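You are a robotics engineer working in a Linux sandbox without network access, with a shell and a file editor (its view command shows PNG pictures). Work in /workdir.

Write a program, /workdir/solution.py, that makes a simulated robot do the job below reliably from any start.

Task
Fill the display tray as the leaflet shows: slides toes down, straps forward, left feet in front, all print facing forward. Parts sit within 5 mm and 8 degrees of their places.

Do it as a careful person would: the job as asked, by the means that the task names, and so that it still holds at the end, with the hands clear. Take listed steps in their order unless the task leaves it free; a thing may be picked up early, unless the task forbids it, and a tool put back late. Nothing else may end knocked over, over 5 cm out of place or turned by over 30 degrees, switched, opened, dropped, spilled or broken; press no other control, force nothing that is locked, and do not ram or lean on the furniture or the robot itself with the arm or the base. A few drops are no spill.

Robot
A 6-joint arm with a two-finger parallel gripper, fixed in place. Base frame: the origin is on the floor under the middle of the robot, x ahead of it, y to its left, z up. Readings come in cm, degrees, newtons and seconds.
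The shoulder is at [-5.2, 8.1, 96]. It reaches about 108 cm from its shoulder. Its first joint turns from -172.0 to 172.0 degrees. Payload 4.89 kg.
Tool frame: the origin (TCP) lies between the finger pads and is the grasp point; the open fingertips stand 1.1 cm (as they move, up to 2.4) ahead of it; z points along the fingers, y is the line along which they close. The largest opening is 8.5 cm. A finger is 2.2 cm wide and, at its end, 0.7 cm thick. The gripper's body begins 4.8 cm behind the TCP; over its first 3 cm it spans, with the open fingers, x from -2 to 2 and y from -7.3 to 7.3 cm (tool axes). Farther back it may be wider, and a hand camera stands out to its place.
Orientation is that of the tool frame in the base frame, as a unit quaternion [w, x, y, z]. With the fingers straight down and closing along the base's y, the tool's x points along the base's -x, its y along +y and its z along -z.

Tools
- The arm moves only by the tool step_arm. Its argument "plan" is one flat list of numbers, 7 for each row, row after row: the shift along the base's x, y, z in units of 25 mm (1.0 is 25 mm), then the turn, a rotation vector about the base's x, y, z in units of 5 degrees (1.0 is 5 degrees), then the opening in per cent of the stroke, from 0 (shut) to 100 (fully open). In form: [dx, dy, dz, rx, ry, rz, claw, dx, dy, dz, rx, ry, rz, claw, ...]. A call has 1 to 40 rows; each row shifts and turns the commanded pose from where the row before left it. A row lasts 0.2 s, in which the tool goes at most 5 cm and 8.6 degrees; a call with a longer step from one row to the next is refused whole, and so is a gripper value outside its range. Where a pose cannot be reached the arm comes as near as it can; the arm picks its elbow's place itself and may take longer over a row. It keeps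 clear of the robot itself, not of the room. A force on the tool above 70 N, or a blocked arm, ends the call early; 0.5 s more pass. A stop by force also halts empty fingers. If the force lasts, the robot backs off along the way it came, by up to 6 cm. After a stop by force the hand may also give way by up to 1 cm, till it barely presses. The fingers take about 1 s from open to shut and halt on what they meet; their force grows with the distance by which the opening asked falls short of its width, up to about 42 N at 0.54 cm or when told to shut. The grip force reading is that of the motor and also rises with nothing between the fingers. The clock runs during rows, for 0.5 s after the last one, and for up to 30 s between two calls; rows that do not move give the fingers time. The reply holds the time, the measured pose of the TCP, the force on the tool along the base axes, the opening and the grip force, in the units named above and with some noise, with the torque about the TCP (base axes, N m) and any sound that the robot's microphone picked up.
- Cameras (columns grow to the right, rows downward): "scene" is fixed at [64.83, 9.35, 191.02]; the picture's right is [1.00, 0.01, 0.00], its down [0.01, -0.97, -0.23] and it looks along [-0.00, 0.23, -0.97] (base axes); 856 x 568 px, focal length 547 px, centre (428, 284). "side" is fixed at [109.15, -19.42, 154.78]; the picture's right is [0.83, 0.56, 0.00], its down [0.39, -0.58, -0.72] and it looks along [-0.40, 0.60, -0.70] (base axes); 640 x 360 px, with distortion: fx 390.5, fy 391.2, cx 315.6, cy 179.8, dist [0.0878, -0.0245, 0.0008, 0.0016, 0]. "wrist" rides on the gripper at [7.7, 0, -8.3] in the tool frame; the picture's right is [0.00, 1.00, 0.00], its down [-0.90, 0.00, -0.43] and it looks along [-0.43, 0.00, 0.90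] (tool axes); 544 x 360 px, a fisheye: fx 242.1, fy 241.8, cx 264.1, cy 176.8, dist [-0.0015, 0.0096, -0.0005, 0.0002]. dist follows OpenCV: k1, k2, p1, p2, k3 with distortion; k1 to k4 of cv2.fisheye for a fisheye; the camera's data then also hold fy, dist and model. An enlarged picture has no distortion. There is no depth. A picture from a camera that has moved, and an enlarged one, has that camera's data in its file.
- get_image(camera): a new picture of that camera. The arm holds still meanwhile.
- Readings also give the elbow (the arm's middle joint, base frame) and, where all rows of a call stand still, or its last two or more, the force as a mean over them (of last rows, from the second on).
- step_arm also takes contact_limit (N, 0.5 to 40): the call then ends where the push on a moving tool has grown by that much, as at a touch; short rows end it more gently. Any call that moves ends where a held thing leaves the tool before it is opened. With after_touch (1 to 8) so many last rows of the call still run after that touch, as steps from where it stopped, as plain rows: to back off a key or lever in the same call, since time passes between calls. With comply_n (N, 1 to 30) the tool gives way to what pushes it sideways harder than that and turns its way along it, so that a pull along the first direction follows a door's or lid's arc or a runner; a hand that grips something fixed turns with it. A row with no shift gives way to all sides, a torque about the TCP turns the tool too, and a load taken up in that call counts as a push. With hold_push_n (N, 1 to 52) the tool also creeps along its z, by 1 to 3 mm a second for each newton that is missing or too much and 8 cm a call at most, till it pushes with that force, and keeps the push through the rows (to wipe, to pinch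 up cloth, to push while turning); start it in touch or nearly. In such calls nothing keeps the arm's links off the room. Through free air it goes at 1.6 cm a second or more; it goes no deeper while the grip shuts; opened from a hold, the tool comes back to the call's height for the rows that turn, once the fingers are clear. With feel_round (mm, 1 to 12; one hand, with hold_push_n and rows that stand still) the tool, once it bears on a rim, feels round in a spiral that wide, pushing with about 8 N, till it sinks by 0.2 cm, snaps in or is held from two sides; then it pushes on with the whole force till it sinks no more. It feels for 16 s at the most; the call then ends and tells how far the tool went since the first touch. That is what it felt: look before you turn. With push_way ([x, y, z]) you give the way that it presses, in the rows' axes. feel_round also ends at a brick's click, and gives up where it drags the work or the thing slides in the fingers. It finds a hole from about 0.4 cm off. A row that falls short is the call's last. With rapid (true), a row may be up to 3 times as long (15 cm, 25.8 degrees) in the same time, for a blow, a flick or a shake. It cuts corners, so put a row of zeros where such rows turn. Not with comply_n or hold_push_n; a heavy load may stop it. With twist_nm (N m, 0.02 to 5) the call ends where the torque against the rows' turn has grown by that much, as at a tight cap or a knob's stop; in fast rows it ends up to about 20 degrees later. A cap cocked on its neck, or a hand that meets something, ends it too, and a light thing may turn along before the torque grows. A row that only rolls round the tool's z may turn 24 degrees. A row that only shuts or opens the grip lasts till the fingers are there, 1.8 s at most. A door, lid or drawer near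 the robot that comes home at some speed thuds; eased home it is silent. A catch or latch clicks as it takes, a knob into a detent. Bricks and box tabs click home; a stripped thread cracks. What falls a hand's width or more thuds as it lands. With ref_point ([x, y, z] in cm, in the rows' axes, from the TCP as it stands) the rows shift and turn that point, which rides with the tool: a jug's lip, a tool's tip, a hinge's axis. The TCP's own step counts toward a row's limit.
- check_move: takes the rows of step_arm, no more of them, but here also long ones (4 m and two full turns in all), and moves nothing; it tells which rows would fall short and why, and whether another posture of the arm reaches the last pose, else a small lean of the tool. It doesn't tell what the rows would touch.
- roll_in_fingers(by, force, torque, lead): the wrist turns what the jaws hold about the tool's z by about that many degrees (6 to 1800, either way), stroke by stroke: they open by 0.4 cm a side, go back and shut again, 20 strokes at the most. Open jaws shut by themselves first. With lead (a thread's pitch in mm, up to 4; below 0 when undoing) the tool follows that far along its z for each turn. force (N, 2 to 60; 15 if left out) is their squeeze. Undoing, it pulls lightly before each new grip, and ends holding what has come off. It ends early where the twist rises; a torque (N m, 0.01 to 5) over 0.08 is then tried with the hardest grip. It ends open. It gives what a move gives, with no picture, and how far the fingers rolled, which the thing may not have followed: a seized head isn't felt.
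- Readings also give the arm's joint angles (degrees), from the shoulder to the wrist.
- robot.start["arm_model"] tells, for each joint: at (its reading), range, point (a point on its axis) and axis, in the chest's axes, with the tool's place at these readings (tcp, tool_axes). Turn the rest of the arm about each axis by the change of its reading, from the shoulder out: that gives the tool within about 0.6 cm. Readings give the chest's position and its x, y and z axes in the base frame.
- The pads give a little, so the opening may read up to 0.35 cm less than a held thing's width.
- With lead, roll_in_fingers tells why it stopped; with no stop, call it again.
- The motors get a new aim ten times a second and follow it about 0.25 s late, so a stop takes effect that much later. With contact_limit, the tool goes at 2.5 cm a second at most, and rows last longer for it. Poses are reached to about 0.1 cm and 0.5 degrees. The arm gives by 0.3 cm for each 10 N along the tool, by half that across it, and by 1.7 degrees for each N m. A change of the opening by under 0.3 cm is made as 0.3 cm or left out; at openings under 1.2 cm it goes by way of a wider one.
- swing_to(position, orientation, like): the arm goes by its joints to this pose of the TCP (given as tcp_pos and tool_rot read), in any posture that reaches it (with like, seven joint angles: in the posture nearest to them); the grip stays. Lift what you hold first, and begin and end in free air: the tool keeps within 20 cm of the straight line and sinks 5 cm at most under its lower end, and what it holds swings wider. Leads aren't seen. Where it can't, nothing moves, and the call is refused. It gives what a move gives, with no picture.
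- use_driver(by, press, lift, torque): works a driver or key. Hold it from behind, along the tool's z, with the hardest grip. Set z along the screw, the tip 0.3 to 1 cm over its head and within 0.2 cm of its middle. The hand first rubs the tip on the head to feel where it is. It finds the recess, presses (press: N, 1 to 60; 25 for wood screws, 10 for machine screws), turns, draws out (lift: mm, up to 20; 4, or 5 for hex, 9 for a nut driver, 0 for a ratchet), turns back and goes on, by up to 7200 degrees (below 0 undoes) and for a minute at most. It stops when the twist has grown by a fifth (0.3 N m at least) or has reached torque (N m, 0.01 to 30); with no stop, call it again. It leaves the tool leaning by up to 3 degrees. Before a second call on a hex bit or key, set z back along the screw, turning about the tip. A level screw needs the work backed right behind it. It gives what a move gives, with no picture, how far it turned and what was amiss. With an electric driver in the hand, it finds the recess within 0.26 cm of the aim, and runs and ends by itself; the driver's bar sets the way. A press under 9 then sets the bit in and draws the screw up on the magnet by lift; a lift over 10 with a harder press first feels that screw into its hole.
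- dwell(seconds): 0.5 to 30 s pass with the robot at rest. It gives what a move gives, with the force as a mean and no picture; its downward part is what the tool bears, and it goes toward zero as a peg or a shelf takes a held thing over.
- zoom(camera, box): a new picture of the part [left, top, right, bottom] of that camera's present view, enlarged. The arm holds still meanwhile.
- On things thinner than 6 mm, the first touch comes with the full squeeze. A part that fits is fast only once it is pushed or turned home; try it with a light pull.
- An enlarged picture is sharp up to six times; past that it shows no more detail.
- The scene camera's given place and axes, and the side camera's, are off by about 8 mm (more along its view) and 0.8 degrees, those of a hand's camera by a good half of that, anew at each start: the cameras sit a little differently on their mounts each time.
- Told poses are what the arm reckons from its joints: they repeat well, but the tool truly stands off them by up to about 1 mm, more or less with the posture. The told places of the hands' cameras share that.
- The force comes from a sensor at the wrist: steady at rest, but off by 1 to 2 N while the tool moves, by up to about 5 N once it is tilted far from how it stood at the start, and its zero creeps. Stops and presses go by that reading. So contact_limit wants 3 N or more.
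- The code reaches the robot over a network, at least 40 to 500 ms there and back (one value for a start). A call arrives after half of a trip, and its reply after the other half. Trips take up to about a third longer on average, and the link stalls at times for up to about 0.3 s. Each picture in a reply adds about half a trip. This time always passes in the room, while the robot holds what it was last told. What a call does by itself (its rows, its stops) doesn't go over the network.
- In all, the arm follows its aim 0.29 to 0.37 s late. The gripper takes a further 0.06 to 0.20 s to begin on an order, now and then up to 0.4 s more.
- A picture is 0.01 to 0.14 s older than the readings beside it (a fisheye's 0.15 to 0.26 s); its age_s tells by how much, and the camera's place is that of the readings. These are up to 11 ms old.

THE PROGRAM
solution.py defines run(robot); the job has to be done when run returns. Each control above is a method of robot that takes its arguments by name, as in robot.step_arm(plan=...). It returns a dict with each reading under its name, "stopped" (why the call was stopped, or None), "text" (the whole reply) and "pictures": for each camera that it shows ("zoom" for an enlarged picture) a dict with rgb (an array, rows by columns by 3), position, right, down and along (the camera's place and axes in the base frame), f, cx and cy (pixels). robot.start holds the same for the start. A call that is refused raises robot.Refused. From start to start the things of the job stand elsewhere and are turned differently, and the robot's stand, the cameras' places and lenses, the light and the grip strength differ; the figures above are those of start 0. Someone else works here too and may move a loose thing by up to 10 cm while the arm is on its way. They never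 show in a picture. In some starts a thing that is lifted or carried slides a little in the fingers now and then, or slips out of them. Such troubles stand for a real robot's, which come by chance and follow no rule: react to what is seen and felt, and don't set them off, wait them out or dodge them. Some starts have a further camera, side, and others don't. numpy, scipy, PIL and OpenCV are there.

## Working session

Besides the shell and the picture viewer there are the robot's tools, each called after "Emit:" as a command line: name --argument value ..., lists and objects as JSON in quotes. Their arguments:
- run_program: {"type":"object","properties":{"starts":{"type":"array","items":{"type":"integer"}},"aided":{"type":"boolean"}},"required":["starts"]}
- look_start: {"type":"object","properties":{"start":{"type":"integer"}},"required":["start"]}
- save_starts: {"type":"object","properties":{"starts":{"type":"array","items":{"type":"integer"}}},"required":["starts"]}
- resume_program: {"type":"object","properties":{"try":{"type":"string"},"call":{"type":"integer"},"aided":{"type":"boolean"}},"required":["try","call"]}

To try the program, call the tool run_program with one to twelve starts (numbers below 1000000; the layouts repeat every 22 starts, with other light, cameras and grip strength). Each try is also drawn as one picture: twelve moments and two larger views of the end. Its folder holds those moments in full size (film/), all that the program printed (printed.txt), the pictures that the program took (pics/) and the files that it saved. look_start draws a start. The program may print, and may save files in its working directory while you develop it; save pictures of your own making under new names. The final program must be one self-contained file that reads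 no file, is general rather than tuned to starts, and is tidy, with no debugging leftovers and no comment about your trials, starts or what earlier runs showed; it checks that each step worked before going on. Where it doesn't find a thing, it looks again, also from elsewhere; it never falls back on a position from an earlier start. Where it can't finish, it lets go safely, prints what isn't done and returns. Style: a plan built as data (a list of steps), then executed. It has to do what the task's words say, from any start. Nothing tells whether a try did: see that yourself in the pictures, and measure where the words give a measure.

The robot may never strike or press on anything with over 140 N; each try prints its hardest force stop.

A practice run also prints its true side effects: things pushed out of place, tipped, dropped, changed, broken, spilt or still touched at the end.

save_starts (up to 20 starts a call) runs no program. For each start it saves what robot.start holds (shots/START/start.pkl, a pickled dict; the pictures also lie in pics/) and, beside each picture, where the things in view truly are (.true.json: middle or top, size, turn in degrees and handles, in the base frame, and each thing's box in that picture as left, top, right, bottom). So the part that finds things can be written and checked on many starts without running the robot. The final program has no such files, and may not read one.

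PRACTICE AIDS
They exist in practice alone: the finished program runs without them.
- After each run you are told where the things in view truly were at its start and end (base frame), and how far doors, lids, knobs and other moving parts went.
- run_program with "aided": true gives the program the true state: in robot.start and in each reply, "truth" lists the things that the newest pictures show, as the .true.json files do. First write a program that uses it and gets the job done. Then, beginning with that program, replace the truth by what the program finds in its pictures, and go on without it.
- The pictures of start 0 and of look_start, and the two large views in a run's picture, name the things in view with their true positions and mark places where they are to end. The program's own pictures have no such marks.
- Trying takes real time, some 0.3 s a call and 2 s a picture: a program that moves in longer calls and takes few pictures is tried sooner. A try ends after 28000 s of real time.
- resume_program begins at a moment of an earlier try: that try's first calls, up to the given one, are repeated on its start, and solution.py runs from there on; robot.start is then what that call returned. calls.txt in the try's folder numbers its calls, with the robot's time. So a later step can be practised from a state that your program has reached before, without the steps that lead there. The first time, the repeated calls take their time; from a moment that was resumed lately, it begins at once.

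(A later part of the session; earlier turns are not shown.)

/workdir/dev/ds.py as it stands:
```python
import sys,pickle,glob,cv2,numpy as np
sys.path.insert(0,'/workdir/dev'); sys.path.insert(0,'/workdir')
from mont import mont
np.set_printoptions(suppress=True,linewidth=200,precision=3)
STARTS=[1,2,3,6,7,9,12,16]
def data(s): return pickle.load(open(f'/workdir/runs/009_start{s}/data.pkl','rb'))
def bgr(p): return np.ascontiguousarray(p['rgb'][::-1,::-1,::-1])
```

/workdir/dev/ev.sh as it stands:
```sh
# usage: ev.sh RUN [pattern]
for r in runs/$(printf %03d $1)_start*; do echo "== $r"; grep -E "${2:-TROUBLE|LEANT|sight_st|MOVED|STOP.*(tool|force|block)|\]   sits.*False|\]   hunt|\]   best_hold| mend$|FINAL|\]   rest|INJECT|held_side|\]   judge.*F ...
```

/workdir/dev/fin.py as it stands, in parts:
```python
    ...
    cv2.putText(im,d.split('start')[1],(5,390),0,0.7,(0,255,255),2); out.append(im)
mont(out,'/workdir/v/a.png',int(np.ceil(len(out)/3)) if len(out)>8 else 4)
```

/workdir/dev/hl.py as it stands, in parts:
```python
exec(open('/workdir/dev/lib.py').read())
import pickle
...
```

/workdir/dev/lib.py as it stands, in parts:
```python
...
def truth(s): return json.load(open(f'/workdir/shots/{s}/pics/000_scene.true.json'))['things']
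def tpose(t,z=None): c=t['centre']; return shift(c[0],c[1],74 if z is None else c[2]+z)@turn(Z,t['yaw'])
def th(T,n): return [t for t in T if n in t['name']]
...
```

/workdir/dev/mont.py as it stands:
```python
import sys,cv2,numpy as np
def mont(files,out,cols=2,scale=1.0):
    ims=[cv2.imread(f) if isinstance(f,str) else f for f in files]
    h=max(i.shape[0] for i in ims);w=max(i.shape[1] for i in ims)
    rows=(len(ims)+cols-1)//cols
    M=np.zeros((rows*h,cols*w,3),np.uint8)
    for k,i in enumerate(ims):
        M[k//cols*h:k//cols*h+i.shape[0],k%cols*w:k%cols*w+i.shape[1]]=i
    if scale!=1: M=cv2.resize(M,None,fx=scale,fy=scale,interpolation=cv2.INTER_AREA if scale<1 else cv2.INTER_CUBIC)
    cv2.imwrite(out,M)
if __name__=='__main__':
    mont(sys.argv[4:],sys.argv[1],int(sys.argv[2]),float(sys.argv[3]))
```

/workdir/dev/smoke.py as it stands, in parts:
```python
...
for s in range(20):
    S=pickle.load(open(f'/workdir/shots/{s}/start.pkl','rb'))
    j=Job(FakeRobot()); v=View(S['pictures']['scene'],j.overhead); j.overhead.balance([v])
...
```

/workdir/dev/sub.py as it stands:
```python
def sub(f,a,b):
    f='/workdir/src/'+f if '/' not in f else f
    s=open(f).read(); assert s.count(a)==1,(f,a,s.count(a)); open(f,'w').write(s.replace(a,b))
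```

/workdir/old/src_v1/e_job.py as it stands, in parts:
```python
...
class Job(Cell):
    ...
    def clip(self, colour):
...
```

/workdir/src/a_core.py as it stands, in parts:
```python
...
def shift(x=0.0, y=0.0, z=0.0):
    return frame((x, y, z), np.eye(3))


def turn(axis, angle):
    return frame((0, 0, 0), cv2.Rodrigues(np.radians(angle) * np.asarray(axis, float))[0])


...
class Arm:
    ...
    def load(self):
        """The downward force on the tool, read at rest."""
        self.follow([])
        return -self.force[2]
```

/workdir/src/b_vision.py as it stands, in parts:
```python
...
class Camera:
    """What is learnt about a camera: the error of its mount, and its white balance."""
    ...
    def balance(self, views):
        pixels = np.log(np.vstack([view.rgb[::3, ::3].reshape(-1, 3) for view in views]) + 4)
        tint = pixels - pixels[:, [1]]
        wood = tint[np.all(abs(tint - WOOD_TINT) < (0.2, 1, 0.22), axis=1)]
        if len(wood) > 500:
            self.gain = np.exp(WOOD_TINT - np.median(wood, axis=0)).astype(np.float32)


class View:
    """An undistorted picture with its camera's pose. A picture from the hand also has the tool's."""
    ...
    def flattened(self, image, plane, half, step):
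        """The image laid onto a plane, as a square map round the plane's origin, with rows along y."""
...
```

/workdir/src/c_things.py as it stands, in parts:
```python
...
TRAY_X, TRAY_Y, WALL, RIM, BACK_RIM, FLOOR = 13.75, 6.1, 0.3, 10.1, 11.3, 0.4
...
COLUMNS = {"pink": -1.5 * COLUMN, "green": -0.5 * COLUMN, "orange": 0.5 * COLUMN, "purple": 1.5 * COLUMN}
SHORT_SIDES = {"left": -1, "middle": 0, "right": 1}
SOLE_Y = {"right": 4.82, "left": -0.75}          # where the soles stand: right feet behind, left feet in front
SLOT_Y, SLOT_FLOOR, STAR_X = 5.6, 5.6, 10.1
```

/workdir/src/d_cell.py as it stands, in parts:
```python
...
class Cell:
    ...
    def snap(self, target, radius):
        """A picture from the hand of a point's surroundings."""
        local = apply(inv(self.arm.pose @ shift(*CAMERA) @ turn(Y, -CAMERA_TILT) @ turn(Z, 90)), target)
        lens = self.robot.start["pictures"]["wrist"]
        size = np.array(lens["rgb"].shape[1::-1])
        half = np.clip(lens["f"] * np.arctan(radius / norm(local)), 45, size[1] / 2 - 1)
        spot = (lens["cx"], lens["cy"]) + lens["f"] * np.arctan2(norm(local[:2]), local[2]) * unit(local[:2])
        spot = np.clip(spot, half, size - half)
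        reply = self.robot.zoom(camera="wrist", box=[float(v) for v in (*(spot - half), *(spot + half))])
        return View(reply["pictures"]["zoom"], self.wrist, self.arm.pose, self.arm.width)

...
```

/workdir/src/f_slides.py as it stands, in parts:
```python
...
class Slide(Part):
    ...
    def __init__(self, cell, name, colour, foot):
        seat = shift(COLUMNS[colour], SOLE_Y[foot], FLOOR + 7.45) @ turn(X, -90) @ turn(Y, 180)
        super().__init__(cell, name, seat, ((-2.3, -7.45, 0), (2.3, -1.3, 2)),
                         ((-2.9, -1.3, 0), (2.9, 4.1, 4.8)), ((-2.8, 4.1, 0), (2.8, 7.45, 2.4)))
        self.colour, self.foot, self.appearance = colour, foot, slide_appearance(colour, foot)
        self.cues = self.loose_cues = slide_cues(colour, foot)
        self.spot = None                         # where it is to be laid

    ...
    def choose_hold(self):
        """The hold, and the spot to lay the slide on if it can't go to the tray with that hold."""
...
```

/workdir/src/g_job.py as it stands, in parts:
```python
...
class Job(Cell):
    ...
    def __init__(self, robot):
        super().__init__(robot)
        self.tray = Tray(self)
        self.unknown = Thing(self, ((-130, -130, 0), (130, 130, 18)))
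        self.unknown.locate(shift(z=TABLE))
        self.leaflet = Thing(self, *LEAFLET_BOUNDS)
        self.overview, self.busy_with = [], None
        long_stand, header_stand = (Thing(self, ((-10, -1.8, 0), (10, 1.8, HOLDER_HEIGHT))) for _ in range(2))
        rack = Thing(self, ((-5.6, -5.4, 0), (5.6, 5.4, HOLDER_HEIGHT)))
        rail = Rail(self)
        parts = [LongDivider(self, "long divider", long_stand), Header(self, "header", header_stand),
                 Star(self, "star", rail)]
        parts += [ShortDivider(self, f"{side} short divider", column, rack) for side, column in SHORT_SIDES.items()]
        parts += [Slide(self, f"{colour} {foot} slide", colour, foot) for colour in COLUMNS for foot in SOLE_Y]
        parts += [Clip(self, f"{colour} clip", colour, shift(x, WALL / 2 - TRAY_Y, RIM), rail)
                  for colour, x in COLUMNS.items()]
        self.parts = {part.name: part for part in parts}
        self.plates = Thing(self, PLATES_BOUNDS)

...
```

```bash
cd /workdir && sh dev/ev.sh 62 "TROUBLE|LEANT|STOP.*(tool|force|block)|\]   sits.*False|\]   hunt| mend$|FINAL|\]   judge.*False|Error|SLIP" | cut -c1-170; grep -B14 -A12 "STOP.*\(force\|70\)" runs/062_start187/log.txt | cut -c1-190 | head -60
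```

```text
== runs/062_start184
[258 617s]   sits  pink right slide False err [ 0.45 -0.   -0.11 -0.72 -0.33  0.14] true [-10.48   2.5    7.8 ] (178, 92)
[262 630s]   seize_seated mend<advance mend
[511 1194s] FINAL -0.1+0.3/90 +0.1+0.2/90 -0.2+0.2/90 +0.1+0.2/90 -0.2+0.2/90 +0.2+0.2/90 -0.0+0.1/90 +0.2+0.1/90
== runs/062_start185
[518 1210s] FINAL +0.0+0.3/90 +0.4+0.2/90 -0.1+0.3/90 +0.4+0.2/90 +0.0+0.2/90 +0.2+0.2/90 +0.1+0.1/90 +0.2+0.2/90
== runs/062_start186
[164 354s]    SLIP orange right slide [ 4.81 -0.06  4.73  0.61] [ 4.63 -0.17  4.82 -1.05]
[521 1178s] FINAL -0.1+0.2/90 +0.2+0.2/90 +0.0+0.3/90 +0.3+0.2/90 -0.1+0.1/91 -0.1+0.2/90 -0.3+0.1/90 +0.1+0.2/90
== runs/062_start187
[53 111s]    SLIP long divider [ 3.34  0.03  4.71 -0.01] [ 3.44 -0.05  4.94 -0.16]
[142 314s]    SLIP right short divider [-2.41 -0.01  4.94 -0.25] [-2.37  0.01  5.24  1.94]
[179 411s] TROUBLE ('it has moved',) 
[307 748s]    SLIP purple left slide [ 4.25  0.08  4.89 -0.39] [4.14 0.1  5.25 2.87]
[338 824s]    STOP row  1: the force on the tool passed its limit at 70 N (the readings a [-1.0, -0.2, 0.2] w 4.07
[542 1288s] FINAL +0.1+0.3/90 +0.3+0.3/90 +0.0+0.3/90 +0.1+0.2/90 +0.0+0.1/90 +0.1+0.2/90 -0.1+0.2/90 +0.2+0.2/90
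== runs/062_start188
[498 1108s] FINAL -0.1+0.2/91 +0.1+0.3/90 -0.2+0.2/91 +0.3+0.1/92 -0.3+0.2/90 -0.1+0.2/90 -0.1-0.0/91 +0.1-0.0/90
== runs/062_start189
[185 415s]    SLIP purple right slide [ 4.31 -0.17  4.87  0.  ] [ 4.19 -0.04  5.18  2.76]
[359 859s]    SLIP orange left slide [ 4.36  0.17  4.93 -0.15] [ 4.61 -0.    5.95  9.06]
[517 1179s] FINAL +0.1+0.2/90 +0.1+0.3/90 +0.1+0.2/90 +0.1+0.2/90 +0.1-0.0/90 -0.1+0.2/90 -0.1+0.2/90 +0.1-0.0/90
== runs/062_start190
[533 1229s] FINAL +0.0+0.2/90 -0.0+0.2/90 +0.1+0.2/90 +0.3+0.2/90 -0.1+0.1/92 +0.1+0.2/90 -0.2+0.1/92 +0.2+0.2/90
== runs/062_start191
[242 525s] TROUBLE ('it has moved',) 
[577 1275s] FINAL +0.0+0.1/90 -0.1+0.2/90 +0.2+0.2/90 +0.1+0.2/90 -0.1+0.3/90 +0.1+0.2/90 -0.1+0.3/90 -0.0+0.2/90
== runs/062_start192
[497 1127s] FINAL -0.1+0.2/90 +0.1+0.2/91 -0.1+0.2/90 +0.1+0.2/90 -0.2+0.2/90 -0.1+0.2/90 +0.1+0.2/90 +0.2+0.1/90
== runs/062_start193
[230 519s] TROUBLE ('it has moved',) 
[509 1131s] FINAL -0.1+0.3/90 +0.0+0.2/90 -0.1+0.2/90 +0.1+0.2/90 -0.3+0.2/90 -0.2+0.1/90 -0.3+0.2/90 -0.0+0.2/90
== runs/062_start196
[217 490s]    SLIP pink right slide [ 4.43 -0.06  4.99 -0.15] [ 4.22 -0.15  5.07  1.08]
[317 737s] TROUBLE ('it has moved',) 
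[518 1168s] FINAL -0.1+0.2/90 -0.1+0.2/90 -0.2+0.2/90 +0.3+0.2/90 -0.2+0.2/90 -0.1+0.2/90 -0.2+0.2/90 -0.1+0.2/90
== runs/062_start197
[211 520s] TROUBLE ('it has moved',) 
[540 1339s] FINAL +0.1+0.2/90 +0.3+0.3/90 -0.2+0.2/90 +0.3+0.2/90 +0.1+0.1/92 +0.0+0.1/90 +0.0+0.2/90 +0.1+0.1/90
[330 799s]    truth purple right-f [ 62.1  51.8  81.9 136.   90. ] from [ 61.6  51.4  81.9 135.   90. ]
[332 804s]   fit track<views [96, 97] [-0.05  0.38  0.    0.    0.    1.16] 0.87
[332 804s]   fit track<views [96, 97] [0.01 0.35 0.   0.   0.   1.28] 0.92
[332 804s]   fit track<views [96, 97] [ 0.06 -0.03  0.    0.    0.    0.12] 0.92
[332 804s]   fit measure<judge [96, 97] [ 0.01 -0.33  0.17 -3.41 -0.22 -0.97] 0.62
[332 804s]   sits advance<_ipart purple left slide True err [ 0.01 -0.33 -0.03 -3.41 -0.22 -0.97] true [10.09 -3.26  7.8 ] (182, 93)
[332 804s] STEP pink left slide
[334 811s]   scan examine<find pink [(0.91, [31.6, 64.7], 135)]
[334 811s]   fit examine<find [98] [-0.1   0.01  0.    0.    0.    1.26] 0.13
[334 811s]   fit examine<find [98] [ 0.06 -0.29  0.    0.    0.    1.85] 0.54
[334 811s]   fit examine<find [98] [ 0.   -0.    0.    0.    0.   -0.03] 0.54
[334 811s]   choose_hold take<advance carry 2 room 2.0 to [-24.22  -9.45   0.  ]
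[336 818s]   fit take<advance [99] [ 0.02 -0.07  0.    0.    0.   -0.06] 0.53
[337 822s]   lower take<advance left 0.05 off [ 0.07 -0.   -0.03 -0.07 -0.12  0.09] F [-0.41  0.03  1.38] w 7.41
[338 824s]    STOP row  1: the force on the tool passed its limit at 70 N (the readings a [-1.0, -0.2, 0.2] w 4.07
[338 824s]   grip seize<take 0.0 -> 4.07
[340 825s]    held pink left-fo centre err [-0.08 -0.1  -0.2 ] tilt err 1
[340 825s]   fit fitted<sight [100] [-0.05 -0.1  -0.   -0.1  -0.02 -0.84] 0.87
[342 830s]    STOP row  touch [-0.5, 0.2, 1.9] w 3.27
[342 830s]   lower lay<set_down left 0.34 off [ 0.11  0.04 -0.32 -0.12  0.11 -0.03] F [-1.46 -1.13  6.4 ] w 3.27
[343 832s]   grip open_and_leave<lay 7.4 -> 7.37
[346 840s]   scan examine<find pink [(0.9, [29.0, 67.4], 135)]
[346 840s]   fit examine<find [101] [-0.07  0.08  0.    0.    0.    3.14] 0.14
[346 840s]   fit examine<find [101] [ 0.08 -0.36  0.    0.    0.    3.17] 0.57
[346 840s]   fit examine<find [101] [-0.   -0.    0.    0.    0.   -0.01] 0.56
[346 840s]   choose_hold take<advance heel 0
[348 849s]   fit take<advance [102] [ 0.01 -0.04  0.    0.    0.   -0.27] 0.56
```

```bash
cd /workdir && grep -B3 -A1 "STOP.*force on the tool passed" runs/0[3-6]*/log.txt | grep -E "STOP|grip|choose|lower|best_hold" | sed -E 's/runs\///; s/\/log.txt//; s/ +/ /g; s/the force on the tool passed its limit//; s/\(the readings a//' | cut -c1-150 | tail -40; grep -c "choose_hold.*carry" runs/0[4-6]*/log.txt | awk -F: '{s+=$2} END{print s, "carries"}'; sed -n 336,340p runs/062_start187/calls.txt
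```

```text
062_start187-[334 811s] choose_hold take<advance carry 2 room 2.0 to [-24.22 -9.45 0. ]
062_start187-[337 822s] lower take<advance left 0.05 off [ 0.07 -0. -0.03 -0.07 -0.12 0.09] F [-0.41 0.03 1.38] w 7.41
062_start187:[338 824s] STOP row 1:  at 70 N  [-1.0, -0.2, 0.2] w 4.07
062_start187-[338 824s] grip seize<take 0.0 -> 4.07
244 carries
336 818.3 s zoom
337 822.1 s step_arm
338 823.6 s step_arm
339 825.4 s step_arm
340 825.6 s zoom
```

```bash
cd /workdir && ls start0 start0/pics pics | head -30; python3 - <<'E'
import glob,re,numpy as np
R=[]
for f in sorted(glob.glob('/workdir/runs/0[4-6]*/log.txt')):
    if int(f.split('/')[3][:3]) not in (46,48,50,62): continue
    m=re.search(r'FINAL (.*)',open(f).read())
    if m:
        v=np.array(re.findall(r'([+-][\d.]+)([+-][\d.]+)/(\d+)',m.group(1)),float)
        if len(v)==8 and abs(v[:,:2]).max()<2: R.append(v)
R=np.array(R); print(len(R)); np.set_printoptions(precision=2,suppress=True)
print(R.mean(0).T,R.std(0).T,np.sort(np.hypot(R[...,0],R[...,1]).ravel())[-15:],sep='\n')
E
```

```text
pics:

start0:
pics

start0/pics:
000_scene.json
000_scene.png
000_side.json
000_side.png
000_wrist.json
000_wrist.png
35
[[ 0.01  0.1  -0.05  0.15 -0.1   0.01 -0.1   0.09]
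 [ 0.22  0.19  0.22  0.17  0.18  0.15  0.2   0.16]
 [90.17 90.23 90.11 90.49 90.06 90.09 90.2  90.14]]
[[0.09 0.13 0.12 0.11 0.16 0.12 0.12 0.11]
 [0.07 0.09 0.06 0.09 0.08 0.1  0.08 0.07]
 [0.45 0.86 0.4  1.   1.07 0.69 0.52 0.83]]
[0.36 0.36 0.36 0.36 0.36 0.36 0.42 0.42 0.42 0.42 0.42 0.45 0.45 0.45
 0.45]
```

View /workdir/start0/pics/000_scene.png

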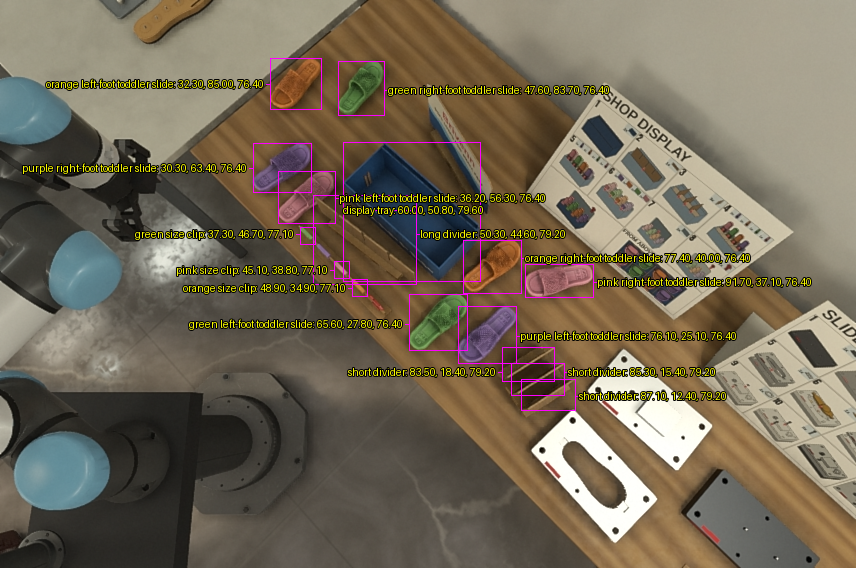

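```bash
cd /workdir && python3 - <<'E'
exec(open('/workdir/dev/sub.py').read())
sub('c_things.py','''SOLE_Y = {"right": 4.82, "left": -0.75}          # where the soles stand: right feet behind, left feet in front
''','''FEET = {"right": (-0.08, 4.82), "left": (0.08, -0.75)}  # where the soles stand in a column: left feet in front
''')
sub('f_slides.py','seat = shift(COLUMNS[colour], SOLE_Y[foot], FLOOR + 7.45) @ turn(X, -90) @ turn(Y, 180)','seat = shift(COLUMNS[colour]) @ shift(*FEET[foot], FLOOR + 7.45) @ turn(X, -90) @ turn(Y, 180)')
sub('g_job.py','for foot in SOLE_Y]','for foot in FEET]')
E
grep -n "SOLE_Y" src/*.py dev/wrap.py; awk 'length>120' src/*.py
```

```text
(no output)
```

Emit:
save_starts --starts '[200,201,202,203,204,205,206,207,208,209,210,211,212,213,214,215,216,217,218,219]'

```text
shots/200: start.pkl, pics/000_scene.true.json, pics/000_wrist.true.json, pics/000_side.true.json
shots/201: start.pkl, pics/000_scene.true.json, pics/000_wrist.true.json, pics/000_side.true.json
shots/202: start.pkl, pics/000_scene.true.json, pics/000_wrist.true.json, pics/000_side.true.json
shots/203: start.pkl, pics/000_scene.true.json, pics/000_wrist.true.json, pics/000_side.true.json
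shots/204: start.pkl, pics/000_scene.true.json, pics/000_wrist.true.json, pics/000_side.true.json
shots/205: start.pkl, pics/000_scene.true.json, pics/000_wrist.true.json, pics/000_side.true.json
shots/206: start.pkl, pics/000_scene.true.json, pics/000_wrist.true.json, pics/000_side.true.json
shots/207: start.pkl, pics/000_scene.true.json, pics/000_wrist.true.json, pics/000_side.true.json
shots/208: start.pkl, pics/000_scene.true.json, pics/000_wrist.true.json, pics/000_side.true.json
shots/209: start.pkl, pics/000_scene.true.json, pics/000_wrist.true.json, pics/000_side.true.json
shots/210: start.pkl, pics/000_scene.true.json, pics/000_wrist.true.json, pics/000_side.true.json
shots/211: start.pkl, pics/000_scene.true.json, pics/000_wrist.true.json, pics/000_side.true.json
shots/212: start.pkl, pics/000_scene.true.json, pics/000_wrist.true.json, pics/000_side.true.json
shots/213: start.pkl, pics/000_scene.true.json, pics/000_wrist.true.json, pics/000_side.true.json
shots/214: start.pkl, pics/000_scene.true.json, pics/000_wrist.true.json, pics/000_side.true.json
shots/215: start.pkl, pics/000_scene.true.json, pics/000_wrist.true.json, pics/000_side.true.json
shots/216: start.pkl, pics/000_scene.true.json, pics/000_wrist.true.json, pics/000_side.true.json
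shots/217: start.pkl, pics/000_scene.true.json, pics/000_wrist.true.json, pics/000_side.true.json
shots/218: start.pkl, pics/000_scene.true.json, pics/000_wrist.true.json, pics/000_side.true.json
shots/219: start.pkl, pics/000_scene.true.json, pics/000_wrist.true.json, pics/000_side.true.json
```

Emit:
save_starts --starts '[220,221,222,223,224,225,226,227,228,229,230,231,232,233,234,235,236,237,238,239]'

```text
shots/220: start.pkl, pics/000_scene.true.json, pics/000_wrist.true.json, pics/000_side.true.json
shots/221: start.pkl, pics/000_scene.true.json, pics/000_wrist.true.json, pics/000_side.true.json
shots/222: start.pkl, pics/000_scene.true.json, pics/000_wrist.true.json, pics/000_side.true.json
shots/223: start.pkl, pics/000_scene.true.json, pics/000_wrist.true.json, pics/000_side.true.json
shots/224: start.pkl, pics/000_scene.true.json, pics/000_wrist.true.json, pics/000_side.true.json
shots/225: start.pkl, pics/000_scene.true.json, pics/000_wrist.true.json, pics/000_side.true.json
shots/226: start.pkl, pics/000_scene.true.json, pics/000_wrist.true.json, pics/000_side.true.json
shots/227: start.pkl, pics/000_scene.true.json, pics/000_wrist.true.json, pics/000_side.true.json
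shots/228: start.pkl, pics/000_scene.true.json, pics/000_wrist.true.json, pics/000_side.true.json
shots/229: start.pkl, pics/000_scene.true.json, pics/000_wrist.true.json, pics/000_side.true.json
shots/230: start.pkl, pics/000_scene.true.json, pics/000_wrist.true.json, pics/000_side.true.json
shots/231: start.pkl, pics/000_scene.true.json, pics/000_wrist.true.json, pics/000_side.true.json
shots/232: start.pkl, pics/000_scene.true.json, pics/000_wrist.true.json, pics/000_side.true.json
shots/233: start.pkl, pics/000_scene.true.json, pics/000_wrist.true.json, pics/000_side.true.json
shots/234: start.pkl, pics/000_scene.true.json, pics/000_wrist.true.json, pics/000_side.true.json
shots/235: start.pkl, pics/000_scene.true.json, pics/000_wrist.true.json, pics/000_side.true.json
shots/236: start.pkl, pics/000_scene.true.json, pics/000_wrist.true.json, pics/000_side.true.json
shots/237: start.pkl, pics/000_scene.true.json, pics/000_wrist.true.json, pics/000_side.true.json
shots/238: start.pkl, pics/000_scene.true.json, pics/000_wrist.true.json, pics/000_side.true.json
shots/239: start.pkl, pics/000_scene.true.json, pics/000_wrist.true.json, pics/000_side.true.json
```

Emit:
save_starts --starts '[240,241,242,243,244,245,246,247,248,249,250,251,252,253,254,255,256,257,258,259]'

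```text
shots/240: start.pkl, pics/000_scene.true.json, pics/000_wrist.true.json, pics/000_side.true.json
shots/241: start.pkl, pics/000_scene.true.json, pics/000_wrist.true.json, pics/000_side.true.json
shots/242: start.pkl, pics/000_scene.true.json, pics/000_wrist.true.json, pics/000_side.true.json
shots/243: start.pkl, pics/000_scene.true.json, pics/000_wrist.true.json, pics/000_side.true.json
shots/244: start.pkl, pics/000_scene.true.json, pics/000_wrist.true.json, pics/000_side.true.json
shots/245: start.pkl, pics/000_scene.true.json, pics/000_wrist.true.json, pics/000_side.true.json
shots/246: start.pkl, pics/000_scene.true.json, pics/000_wrist.true.json, pics/000_side.true.json
shots/247: start.pkl, pics/000_scene.true.json, pics/000_wrist.true.json, pics/000_side.true.json
shots/248: start.pkl, pics/000_scene.true.json, pics/000_wrist.true.json, pics/000_side.true.json
shots/249: start.pkl, pics/000_scene.true.json, pics/000_wrist.true.json, pics/000_side.true.json
shots/250: start.pkl, pics/000_scene.true.json, pics/000_wrist.true.json, pics/000_side.true.json
shots/251: start.pkl, pics/000_scene.true.json, pics/000_wrist.true.json, pics/000_side.true.json
shots/252: start.pkl, pics/000_scene.true.json, pics/000_wrist.true.json, pics/000_side.true.json
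shots/253: start.pkl, pics/000_scene.true.json, pics/000_wrist.true.json, pics/000_side.true.json
shots/254: start.pkl, pics/000_scene.true.json, pics/000_wrist.true.json, pics/000_side.true.json
shots/255: start.pkl, pics/000_scene.true.json, pics/000_wrist.true.json, pics/000_side.true.json
shots/256: start.pkl, pics/000_scene.true.json, pics/000_wrist.true.json, pics/000_side.true.json
shots/257: start.pkl, pics/000_scene.true.json, pics/000_wrist.true.json, pics/000_side.true.json
shots/258: start.pkl, pics/000_scene.true.json, pics/000_wrist.true.json, pics/000_side.true.json
shots/259: start.pkl, pics/000_scene.true.json, pics/000_wrist.true.json, pics/000_side.true.json
```

Emit:
save_starts --starts '[260,261,262,263,264,265,266,267,268,269,270,271,272,273,274,275,276,277,278,279]'

```text
shots/260: start.pkl, pics/000_scene.true.json, pics/000_wrist.true.json, pics/000_side.true.json
shots/261: start.pkl, pics/000_scene.true.json, pics/000_wrist.true.json, pics/000_side.true.json
shots/262: start.pkl, pics/000_scene.true.json, pics/000_wrist.true.json, pics/000_side.true.json
shots/263: start.pkl, pics/000_scene.true.json, pics/000_wrist.true.json, pics/000_side.true.json
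shots/264: start.pkl, pics/000_scene.true.json, pics/000_wrist.true.json, pics/000_side.true.json
shots/265: start.pkl, pics/000_scene.true.json, pics/000_wrist.true.json, pics/000_side.true.json
shots/266: start.pkl, pics/000_scene.true.json, pics/000_wrist.true.json, pics/000_side.true.json
shots/267: start.pkl, pics/000_scene.true.json, pics/000_wrist.true.json, pics/000_side.true.json
shots/268: start.pkl, pics/000_scene.true.json, pics/000_wrist.true.json, pics/000_side.true.json
shots/269: start.pkl, pics/000_scene.true.json, pics/000_wrist.true.json, pics/000_side.true.json
shots/270: start.pkl, pics/000_scene.true.json, pics/000_wrist.true.json, pics/000_side.true.json
shots/271: start.pkl, pics/000_scene.true.json, pics/000_wrist.true.json, pics/000_side.true.json
shots/272: start.pkl, pics/000_scene.true.json, pics/000_wrist.true.json, pics/000_side.true.json
shots/273: start.pkl, pics/000_scene.true.json, pics/000_wrist.true.json, pics/000_side.true.json
shots/274: start.pkl, pics/000_scene.true.json, pics/000_wrist.true.json, pics/000_side.true.json
shots/275: start.pkl, pics/000_scene.true.json, pics/000_wrist.true.json, pics/000_side.true.json
shots/276: start.pkl, pics/000_scene.true.json, pics/000_wrist.true.json, pics/000_side.true.json
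shots/277: start.pkl, pics/000_scene.true.json, pics/000_wrist.true.json, pics/000_side.true.json
shots/278: start.pkl, pics/000_scene.true.json, pics/000_wrist.true.json, pics/000_side.true.json
shots/279: start.pkl, pics/000_scene.true.json, pics/000_wrist.true.json, pics/000_side.true.json
```

Emit:
save_starts --starts '[280,281,282,283,284,285,286,287,288,289,290,291,292,293,294,295,296,297,298,180]'

```text
shots/280: start.pkl, pics/000_scene.true.json, pics/000_wrist.true.json, pics/000_side.true.json
shots/281: start.pkl, pics/000_scene.true.json, pics/000_wrist.true.json, pics/000_side.true.json
shots/282: start.pkl, pics/000_scene.true.json, pics/000_wrist.true.json, pics/000_side.true.json
shots/283: start.pkl, pics/000_scene.true.json, pics/000_wrist.true.json, pics/000_side.true.json
shots/284: start.pkl, pics/000_scene.true.json, pics/000_wrist.true.json, pics/000_side.true.json
shots/285: start.pkl, pics/000_scene.true.json, pics/000_wrist.true.json, pics/000_side.true.json
shots/286: start.pkl, pics/000_scene.true.json, pics/000_wrist.true.json, pics/000_side.true.json
shots/287: start.pkl, pics/000_scene.true.json, pics/000_wrist.true.json, pics/000_side.true.json
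shots/288: start.pkl, pics/000_scene.true.json, pics/000_wrist.true.json, pics/000_side.true.json
shots/289: start.pkl, pics/000_scene.true.json, pics/000_wrist.true.json, pics/000_side.true.json
shots/290: start.pkl, pics/000_scene.true.json, pics/000_wrist.true.json, pics/000_side.true.json
shots/291: start.pkl, pics/000_scene.true.json, pics/000_wrist.true.json, pics/000_side.true.json
shots/292: start.pkl, pics/000_scene.true.json, pics/000_wrist.true.json, pics/000_side.true.json
shots/293: start.pkl, pics/000_scene.true.json, pics/000_wrist.true.json, pics/000_side.true.json
shots/294: start.pkl, pics/000_scene.true.json, pics/000_wrist.true.json, pics/000_side.true.json
shots/295: start.pkl, pics/000_scene.true.json, pics/000_wrist.true.json, pics/000_side.true.json
shots/296: start.pkl, pics/000_scene.true.json, pics/000_wrist.true.json, pics/000_side.true.json
shots/297: start.pkl, pics/000_scene.true.json, pics/000_wrist.true.json, pics/000_side.true.json
shots/298: start.pkl, pics/000_scene.true.json, pics/000_wrist.true.json, pics/000_side.true.json
shots/180: start.pkl, pics/000_scene.true.json, pics/000_wrist.true.json, pics/000_side.true.json
```

```bash
cd /workdir && cat > dev/light.py <<'E'
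exec(open('/workdir/dev/lib.py').read())
import pickle,os
from mont import mont
rows=[]; ims={}
for s in [180]+list(range(int(sys.argv[1]),int(sys.argv[2]))):
    S=pickle.load(open(f'/workdir/shots/{s}/start.pkl','rb')); pic=S['pictures']['scene']; T=truth(s); P=tpose(th(T,'tray')[0])
    v=View(pic,Camera()); v.camera.balance([v])
    flat=v.flattened(pic['rgb'].astype(np.float32)[...,0],P@shift(0,0,2),100,.4); fl=np.dstack([v.flattened(pic['rgb'].astype(np.float32)[...,k].copy(),P@shift(0,0,2),110,.4) for k in range(3)])[50:170][::-1]
    g=fl.max(2); w=S['pictures']['wrist']['rgb'].astype(float)[60:200,150:400]
    lap=cv2.Laplacian(w.mean(2),cv2.CV_64F)
    rows.append((s,np.percentile(g,99),np.percentile(g,80),np.median(g),np.percentile(g,85)/np.percentile(g,30),*np.log(v.camera.gain[[0,2]]),np.median(w),np.median(abs(lap)),np.log(w[...,0].mean()/w[...,2].mean())))
    im=np.uint8(np.clip(fl[...,::-1],0,255)).copy(); cv2.putText(im,str(s),(2,14),0,.5,(0,255,255),1); ims[s]=im
R=np.array(rows); np.set_printoptions(precision=2,suppress=True,linewidth=200); print(R[0])
for k,n in enumerate(('p99','p80','med','contrast','gr','gb','wmed','noise','wcast'),1):
    o=np.argsort(R[:,k]); print(n,'low',[(int(R[i,0]),round(float(R[i,k]),2)) for i in o[:3]],'high',[(int(R[i,0]),round(float(R[i,k]),2)) for i in o[-4:]])
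mont([ims[int(s)] for s in R[np.argsort(-R[:,4]),0]],'/workdir/v/a.png',8)
E
python3 dev/light.py 200 299
```

```text
[180.   218.15 145.48 113.97   1.6    0.01  -0.   108.     5.     0.37]
p99 low [(247, 160.25), (250, 163.08), (209, 163.74)] high [(257, 250.07), (232, 250.99), (236, 253.78), (273, 253.87)]
p80 low [(247, 115.07), (209, 116.2), (250, 116.5)] high [(279, 174.38), (264, 175.68), (236, 185.19), (257, 191.81)]
med low [(247, 91.63), (209, 96.32), (250, 96.94)] high [(236, 144.72), (279, 145.12), (297, 145.19), (257, 155.77)]
contrast low [(233, 1.41), (266, 1.42), (211, 1.42)] high [(275, 1.71), (249, 1.72), (273, 1.73), (236, 1.74)]
gr low [(224, -0.08), (254, -0.06), (265, -0.05)] high [(275, 0.07), (266, 0.07), (295, 0.08), (290, 0.09)]
gb low [(228, -0.09), (207, -0.09), (275, -0.09)] high [(236, 0.04), (286, 0.04), (283, 0.04), (265, 0.05)]
wmed low [(278, 74.0), (253, 77.0), (288, 77.0)] high [(269, 130.0), (213, 132.0), (206, 132.0), (233, 135.0)]
noise low [(283, 2.0), (217, 2.0), (291, 2.0)] high [(200, 5.0), (237, 5.33), (202, 5.33), (238, 5.67)]
wcast low [(295, -0.06), (292, 0.01), (217, 0.07)] high [(264, 0.5), (252, 0.5), (210, 0.51), (273, 0.51)]
```

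View /workdir/v/a.png

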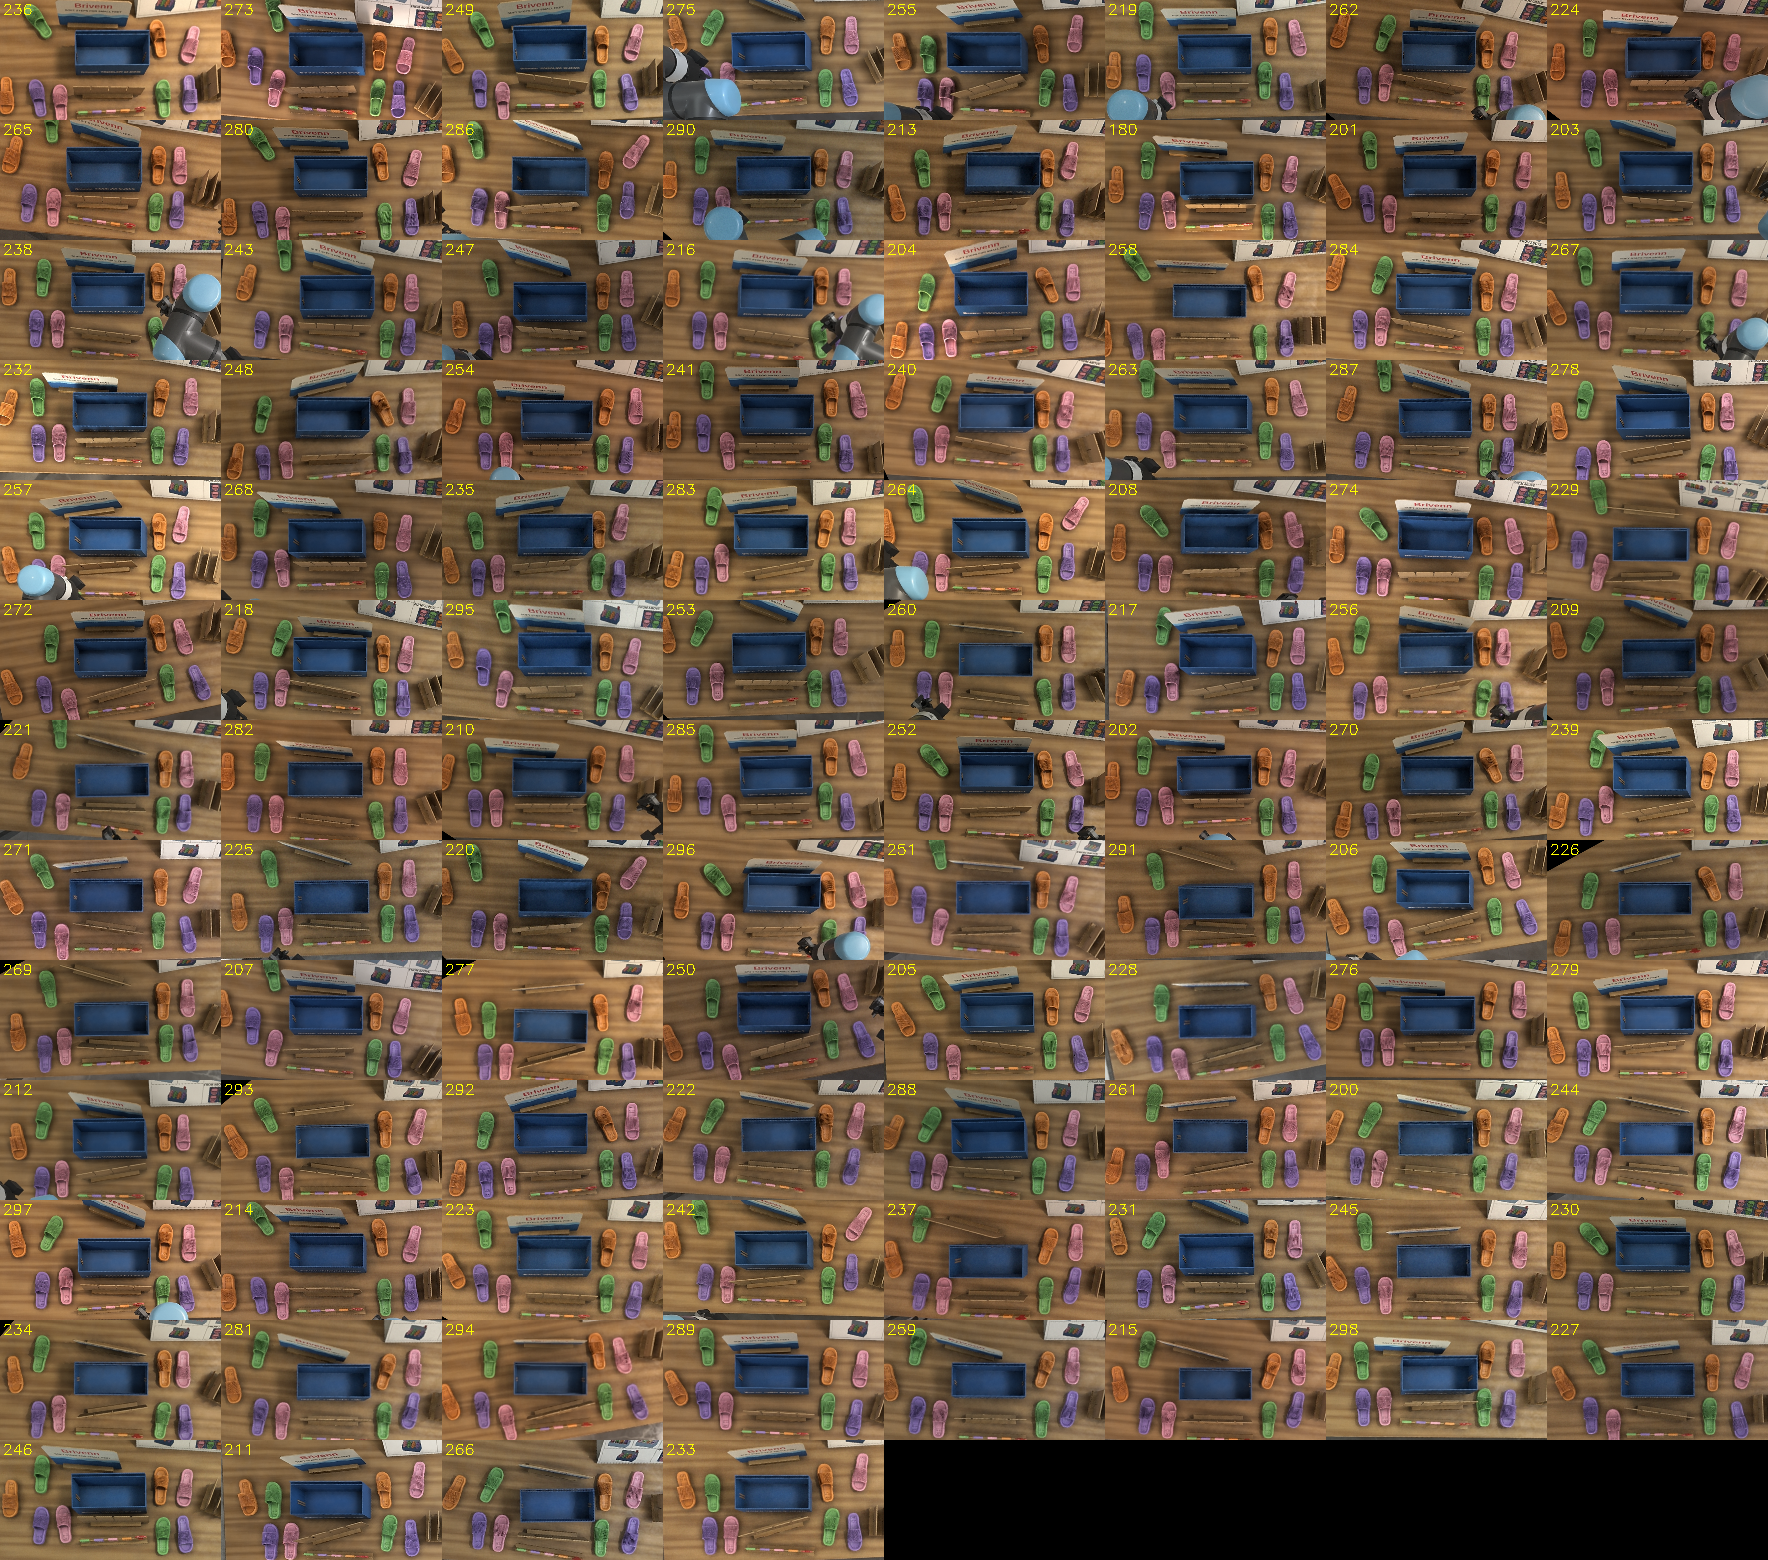

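```bash
cd /workdir && ls && cat dev/mk.sh && wc -l src/*.py && diff -r src old/src_v15; sh dev/mk.sh wrap && python3 -c "import ast;ast.parse(open('solution.py').read())"
```

```text
dev
old
pics
runs
shots
solution.py
src
start0
v
cd /workdir; cat src/[a-z]_*.py > solution.py; [ -n "$1" ] && sed -i 's/except Exception as error/except Trouble as error/' solution.py; for f in "$@"; do cat dev/$f.py >> solution.py; done; python3 -c "import ast;ast.parse(open('solution.py').read())"
   254 src/a_core.py
   362 src/b_vision.py
   253 src/c_things.py
   142 src/d_cell.py
   885 src/e_parts.py
   171 src/f_slides.py
   188 src/g_job.py
  2255 total
diff -r src/c_things.py old/src_v15/c_things.py
252c252
< FEET = {"right": (-0.08, 4.82), "left": (0.08, -0.75)}  # where the soles stand in a column: left feet in front
---
> SOLE_Y = {"right": 4.82, "left": -0.75}          # where the soles stand: right feet behind, left feet in front
diff -r src/f_slides.py old/src_v15/f_slides.py
27c27
<         seat = shift(COLUMNS[colour]) @ shift(*FEET[foot], FLOOR + 7.45) @ turn(X, -90) @ turn(Y, 180)
---
>         seat = shift(COLUMNS[colour], SOLE_Y[foot], FLOOR + 7.45) @ turn(X, -90) @ turn(Y, 180)
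diff -r src/g_job.py old/src_v15/g_job.py
21c21
<         parts += [Slide(self, f"{colour} {foot} slide", colour, foot) for colour in COLUMNS for foot in FEET]
---
>         parts += [Slide(self, f"{colour} {foot} slide", colour, foot) for colour in COLUMNS for foot in SOLE_Y]
```

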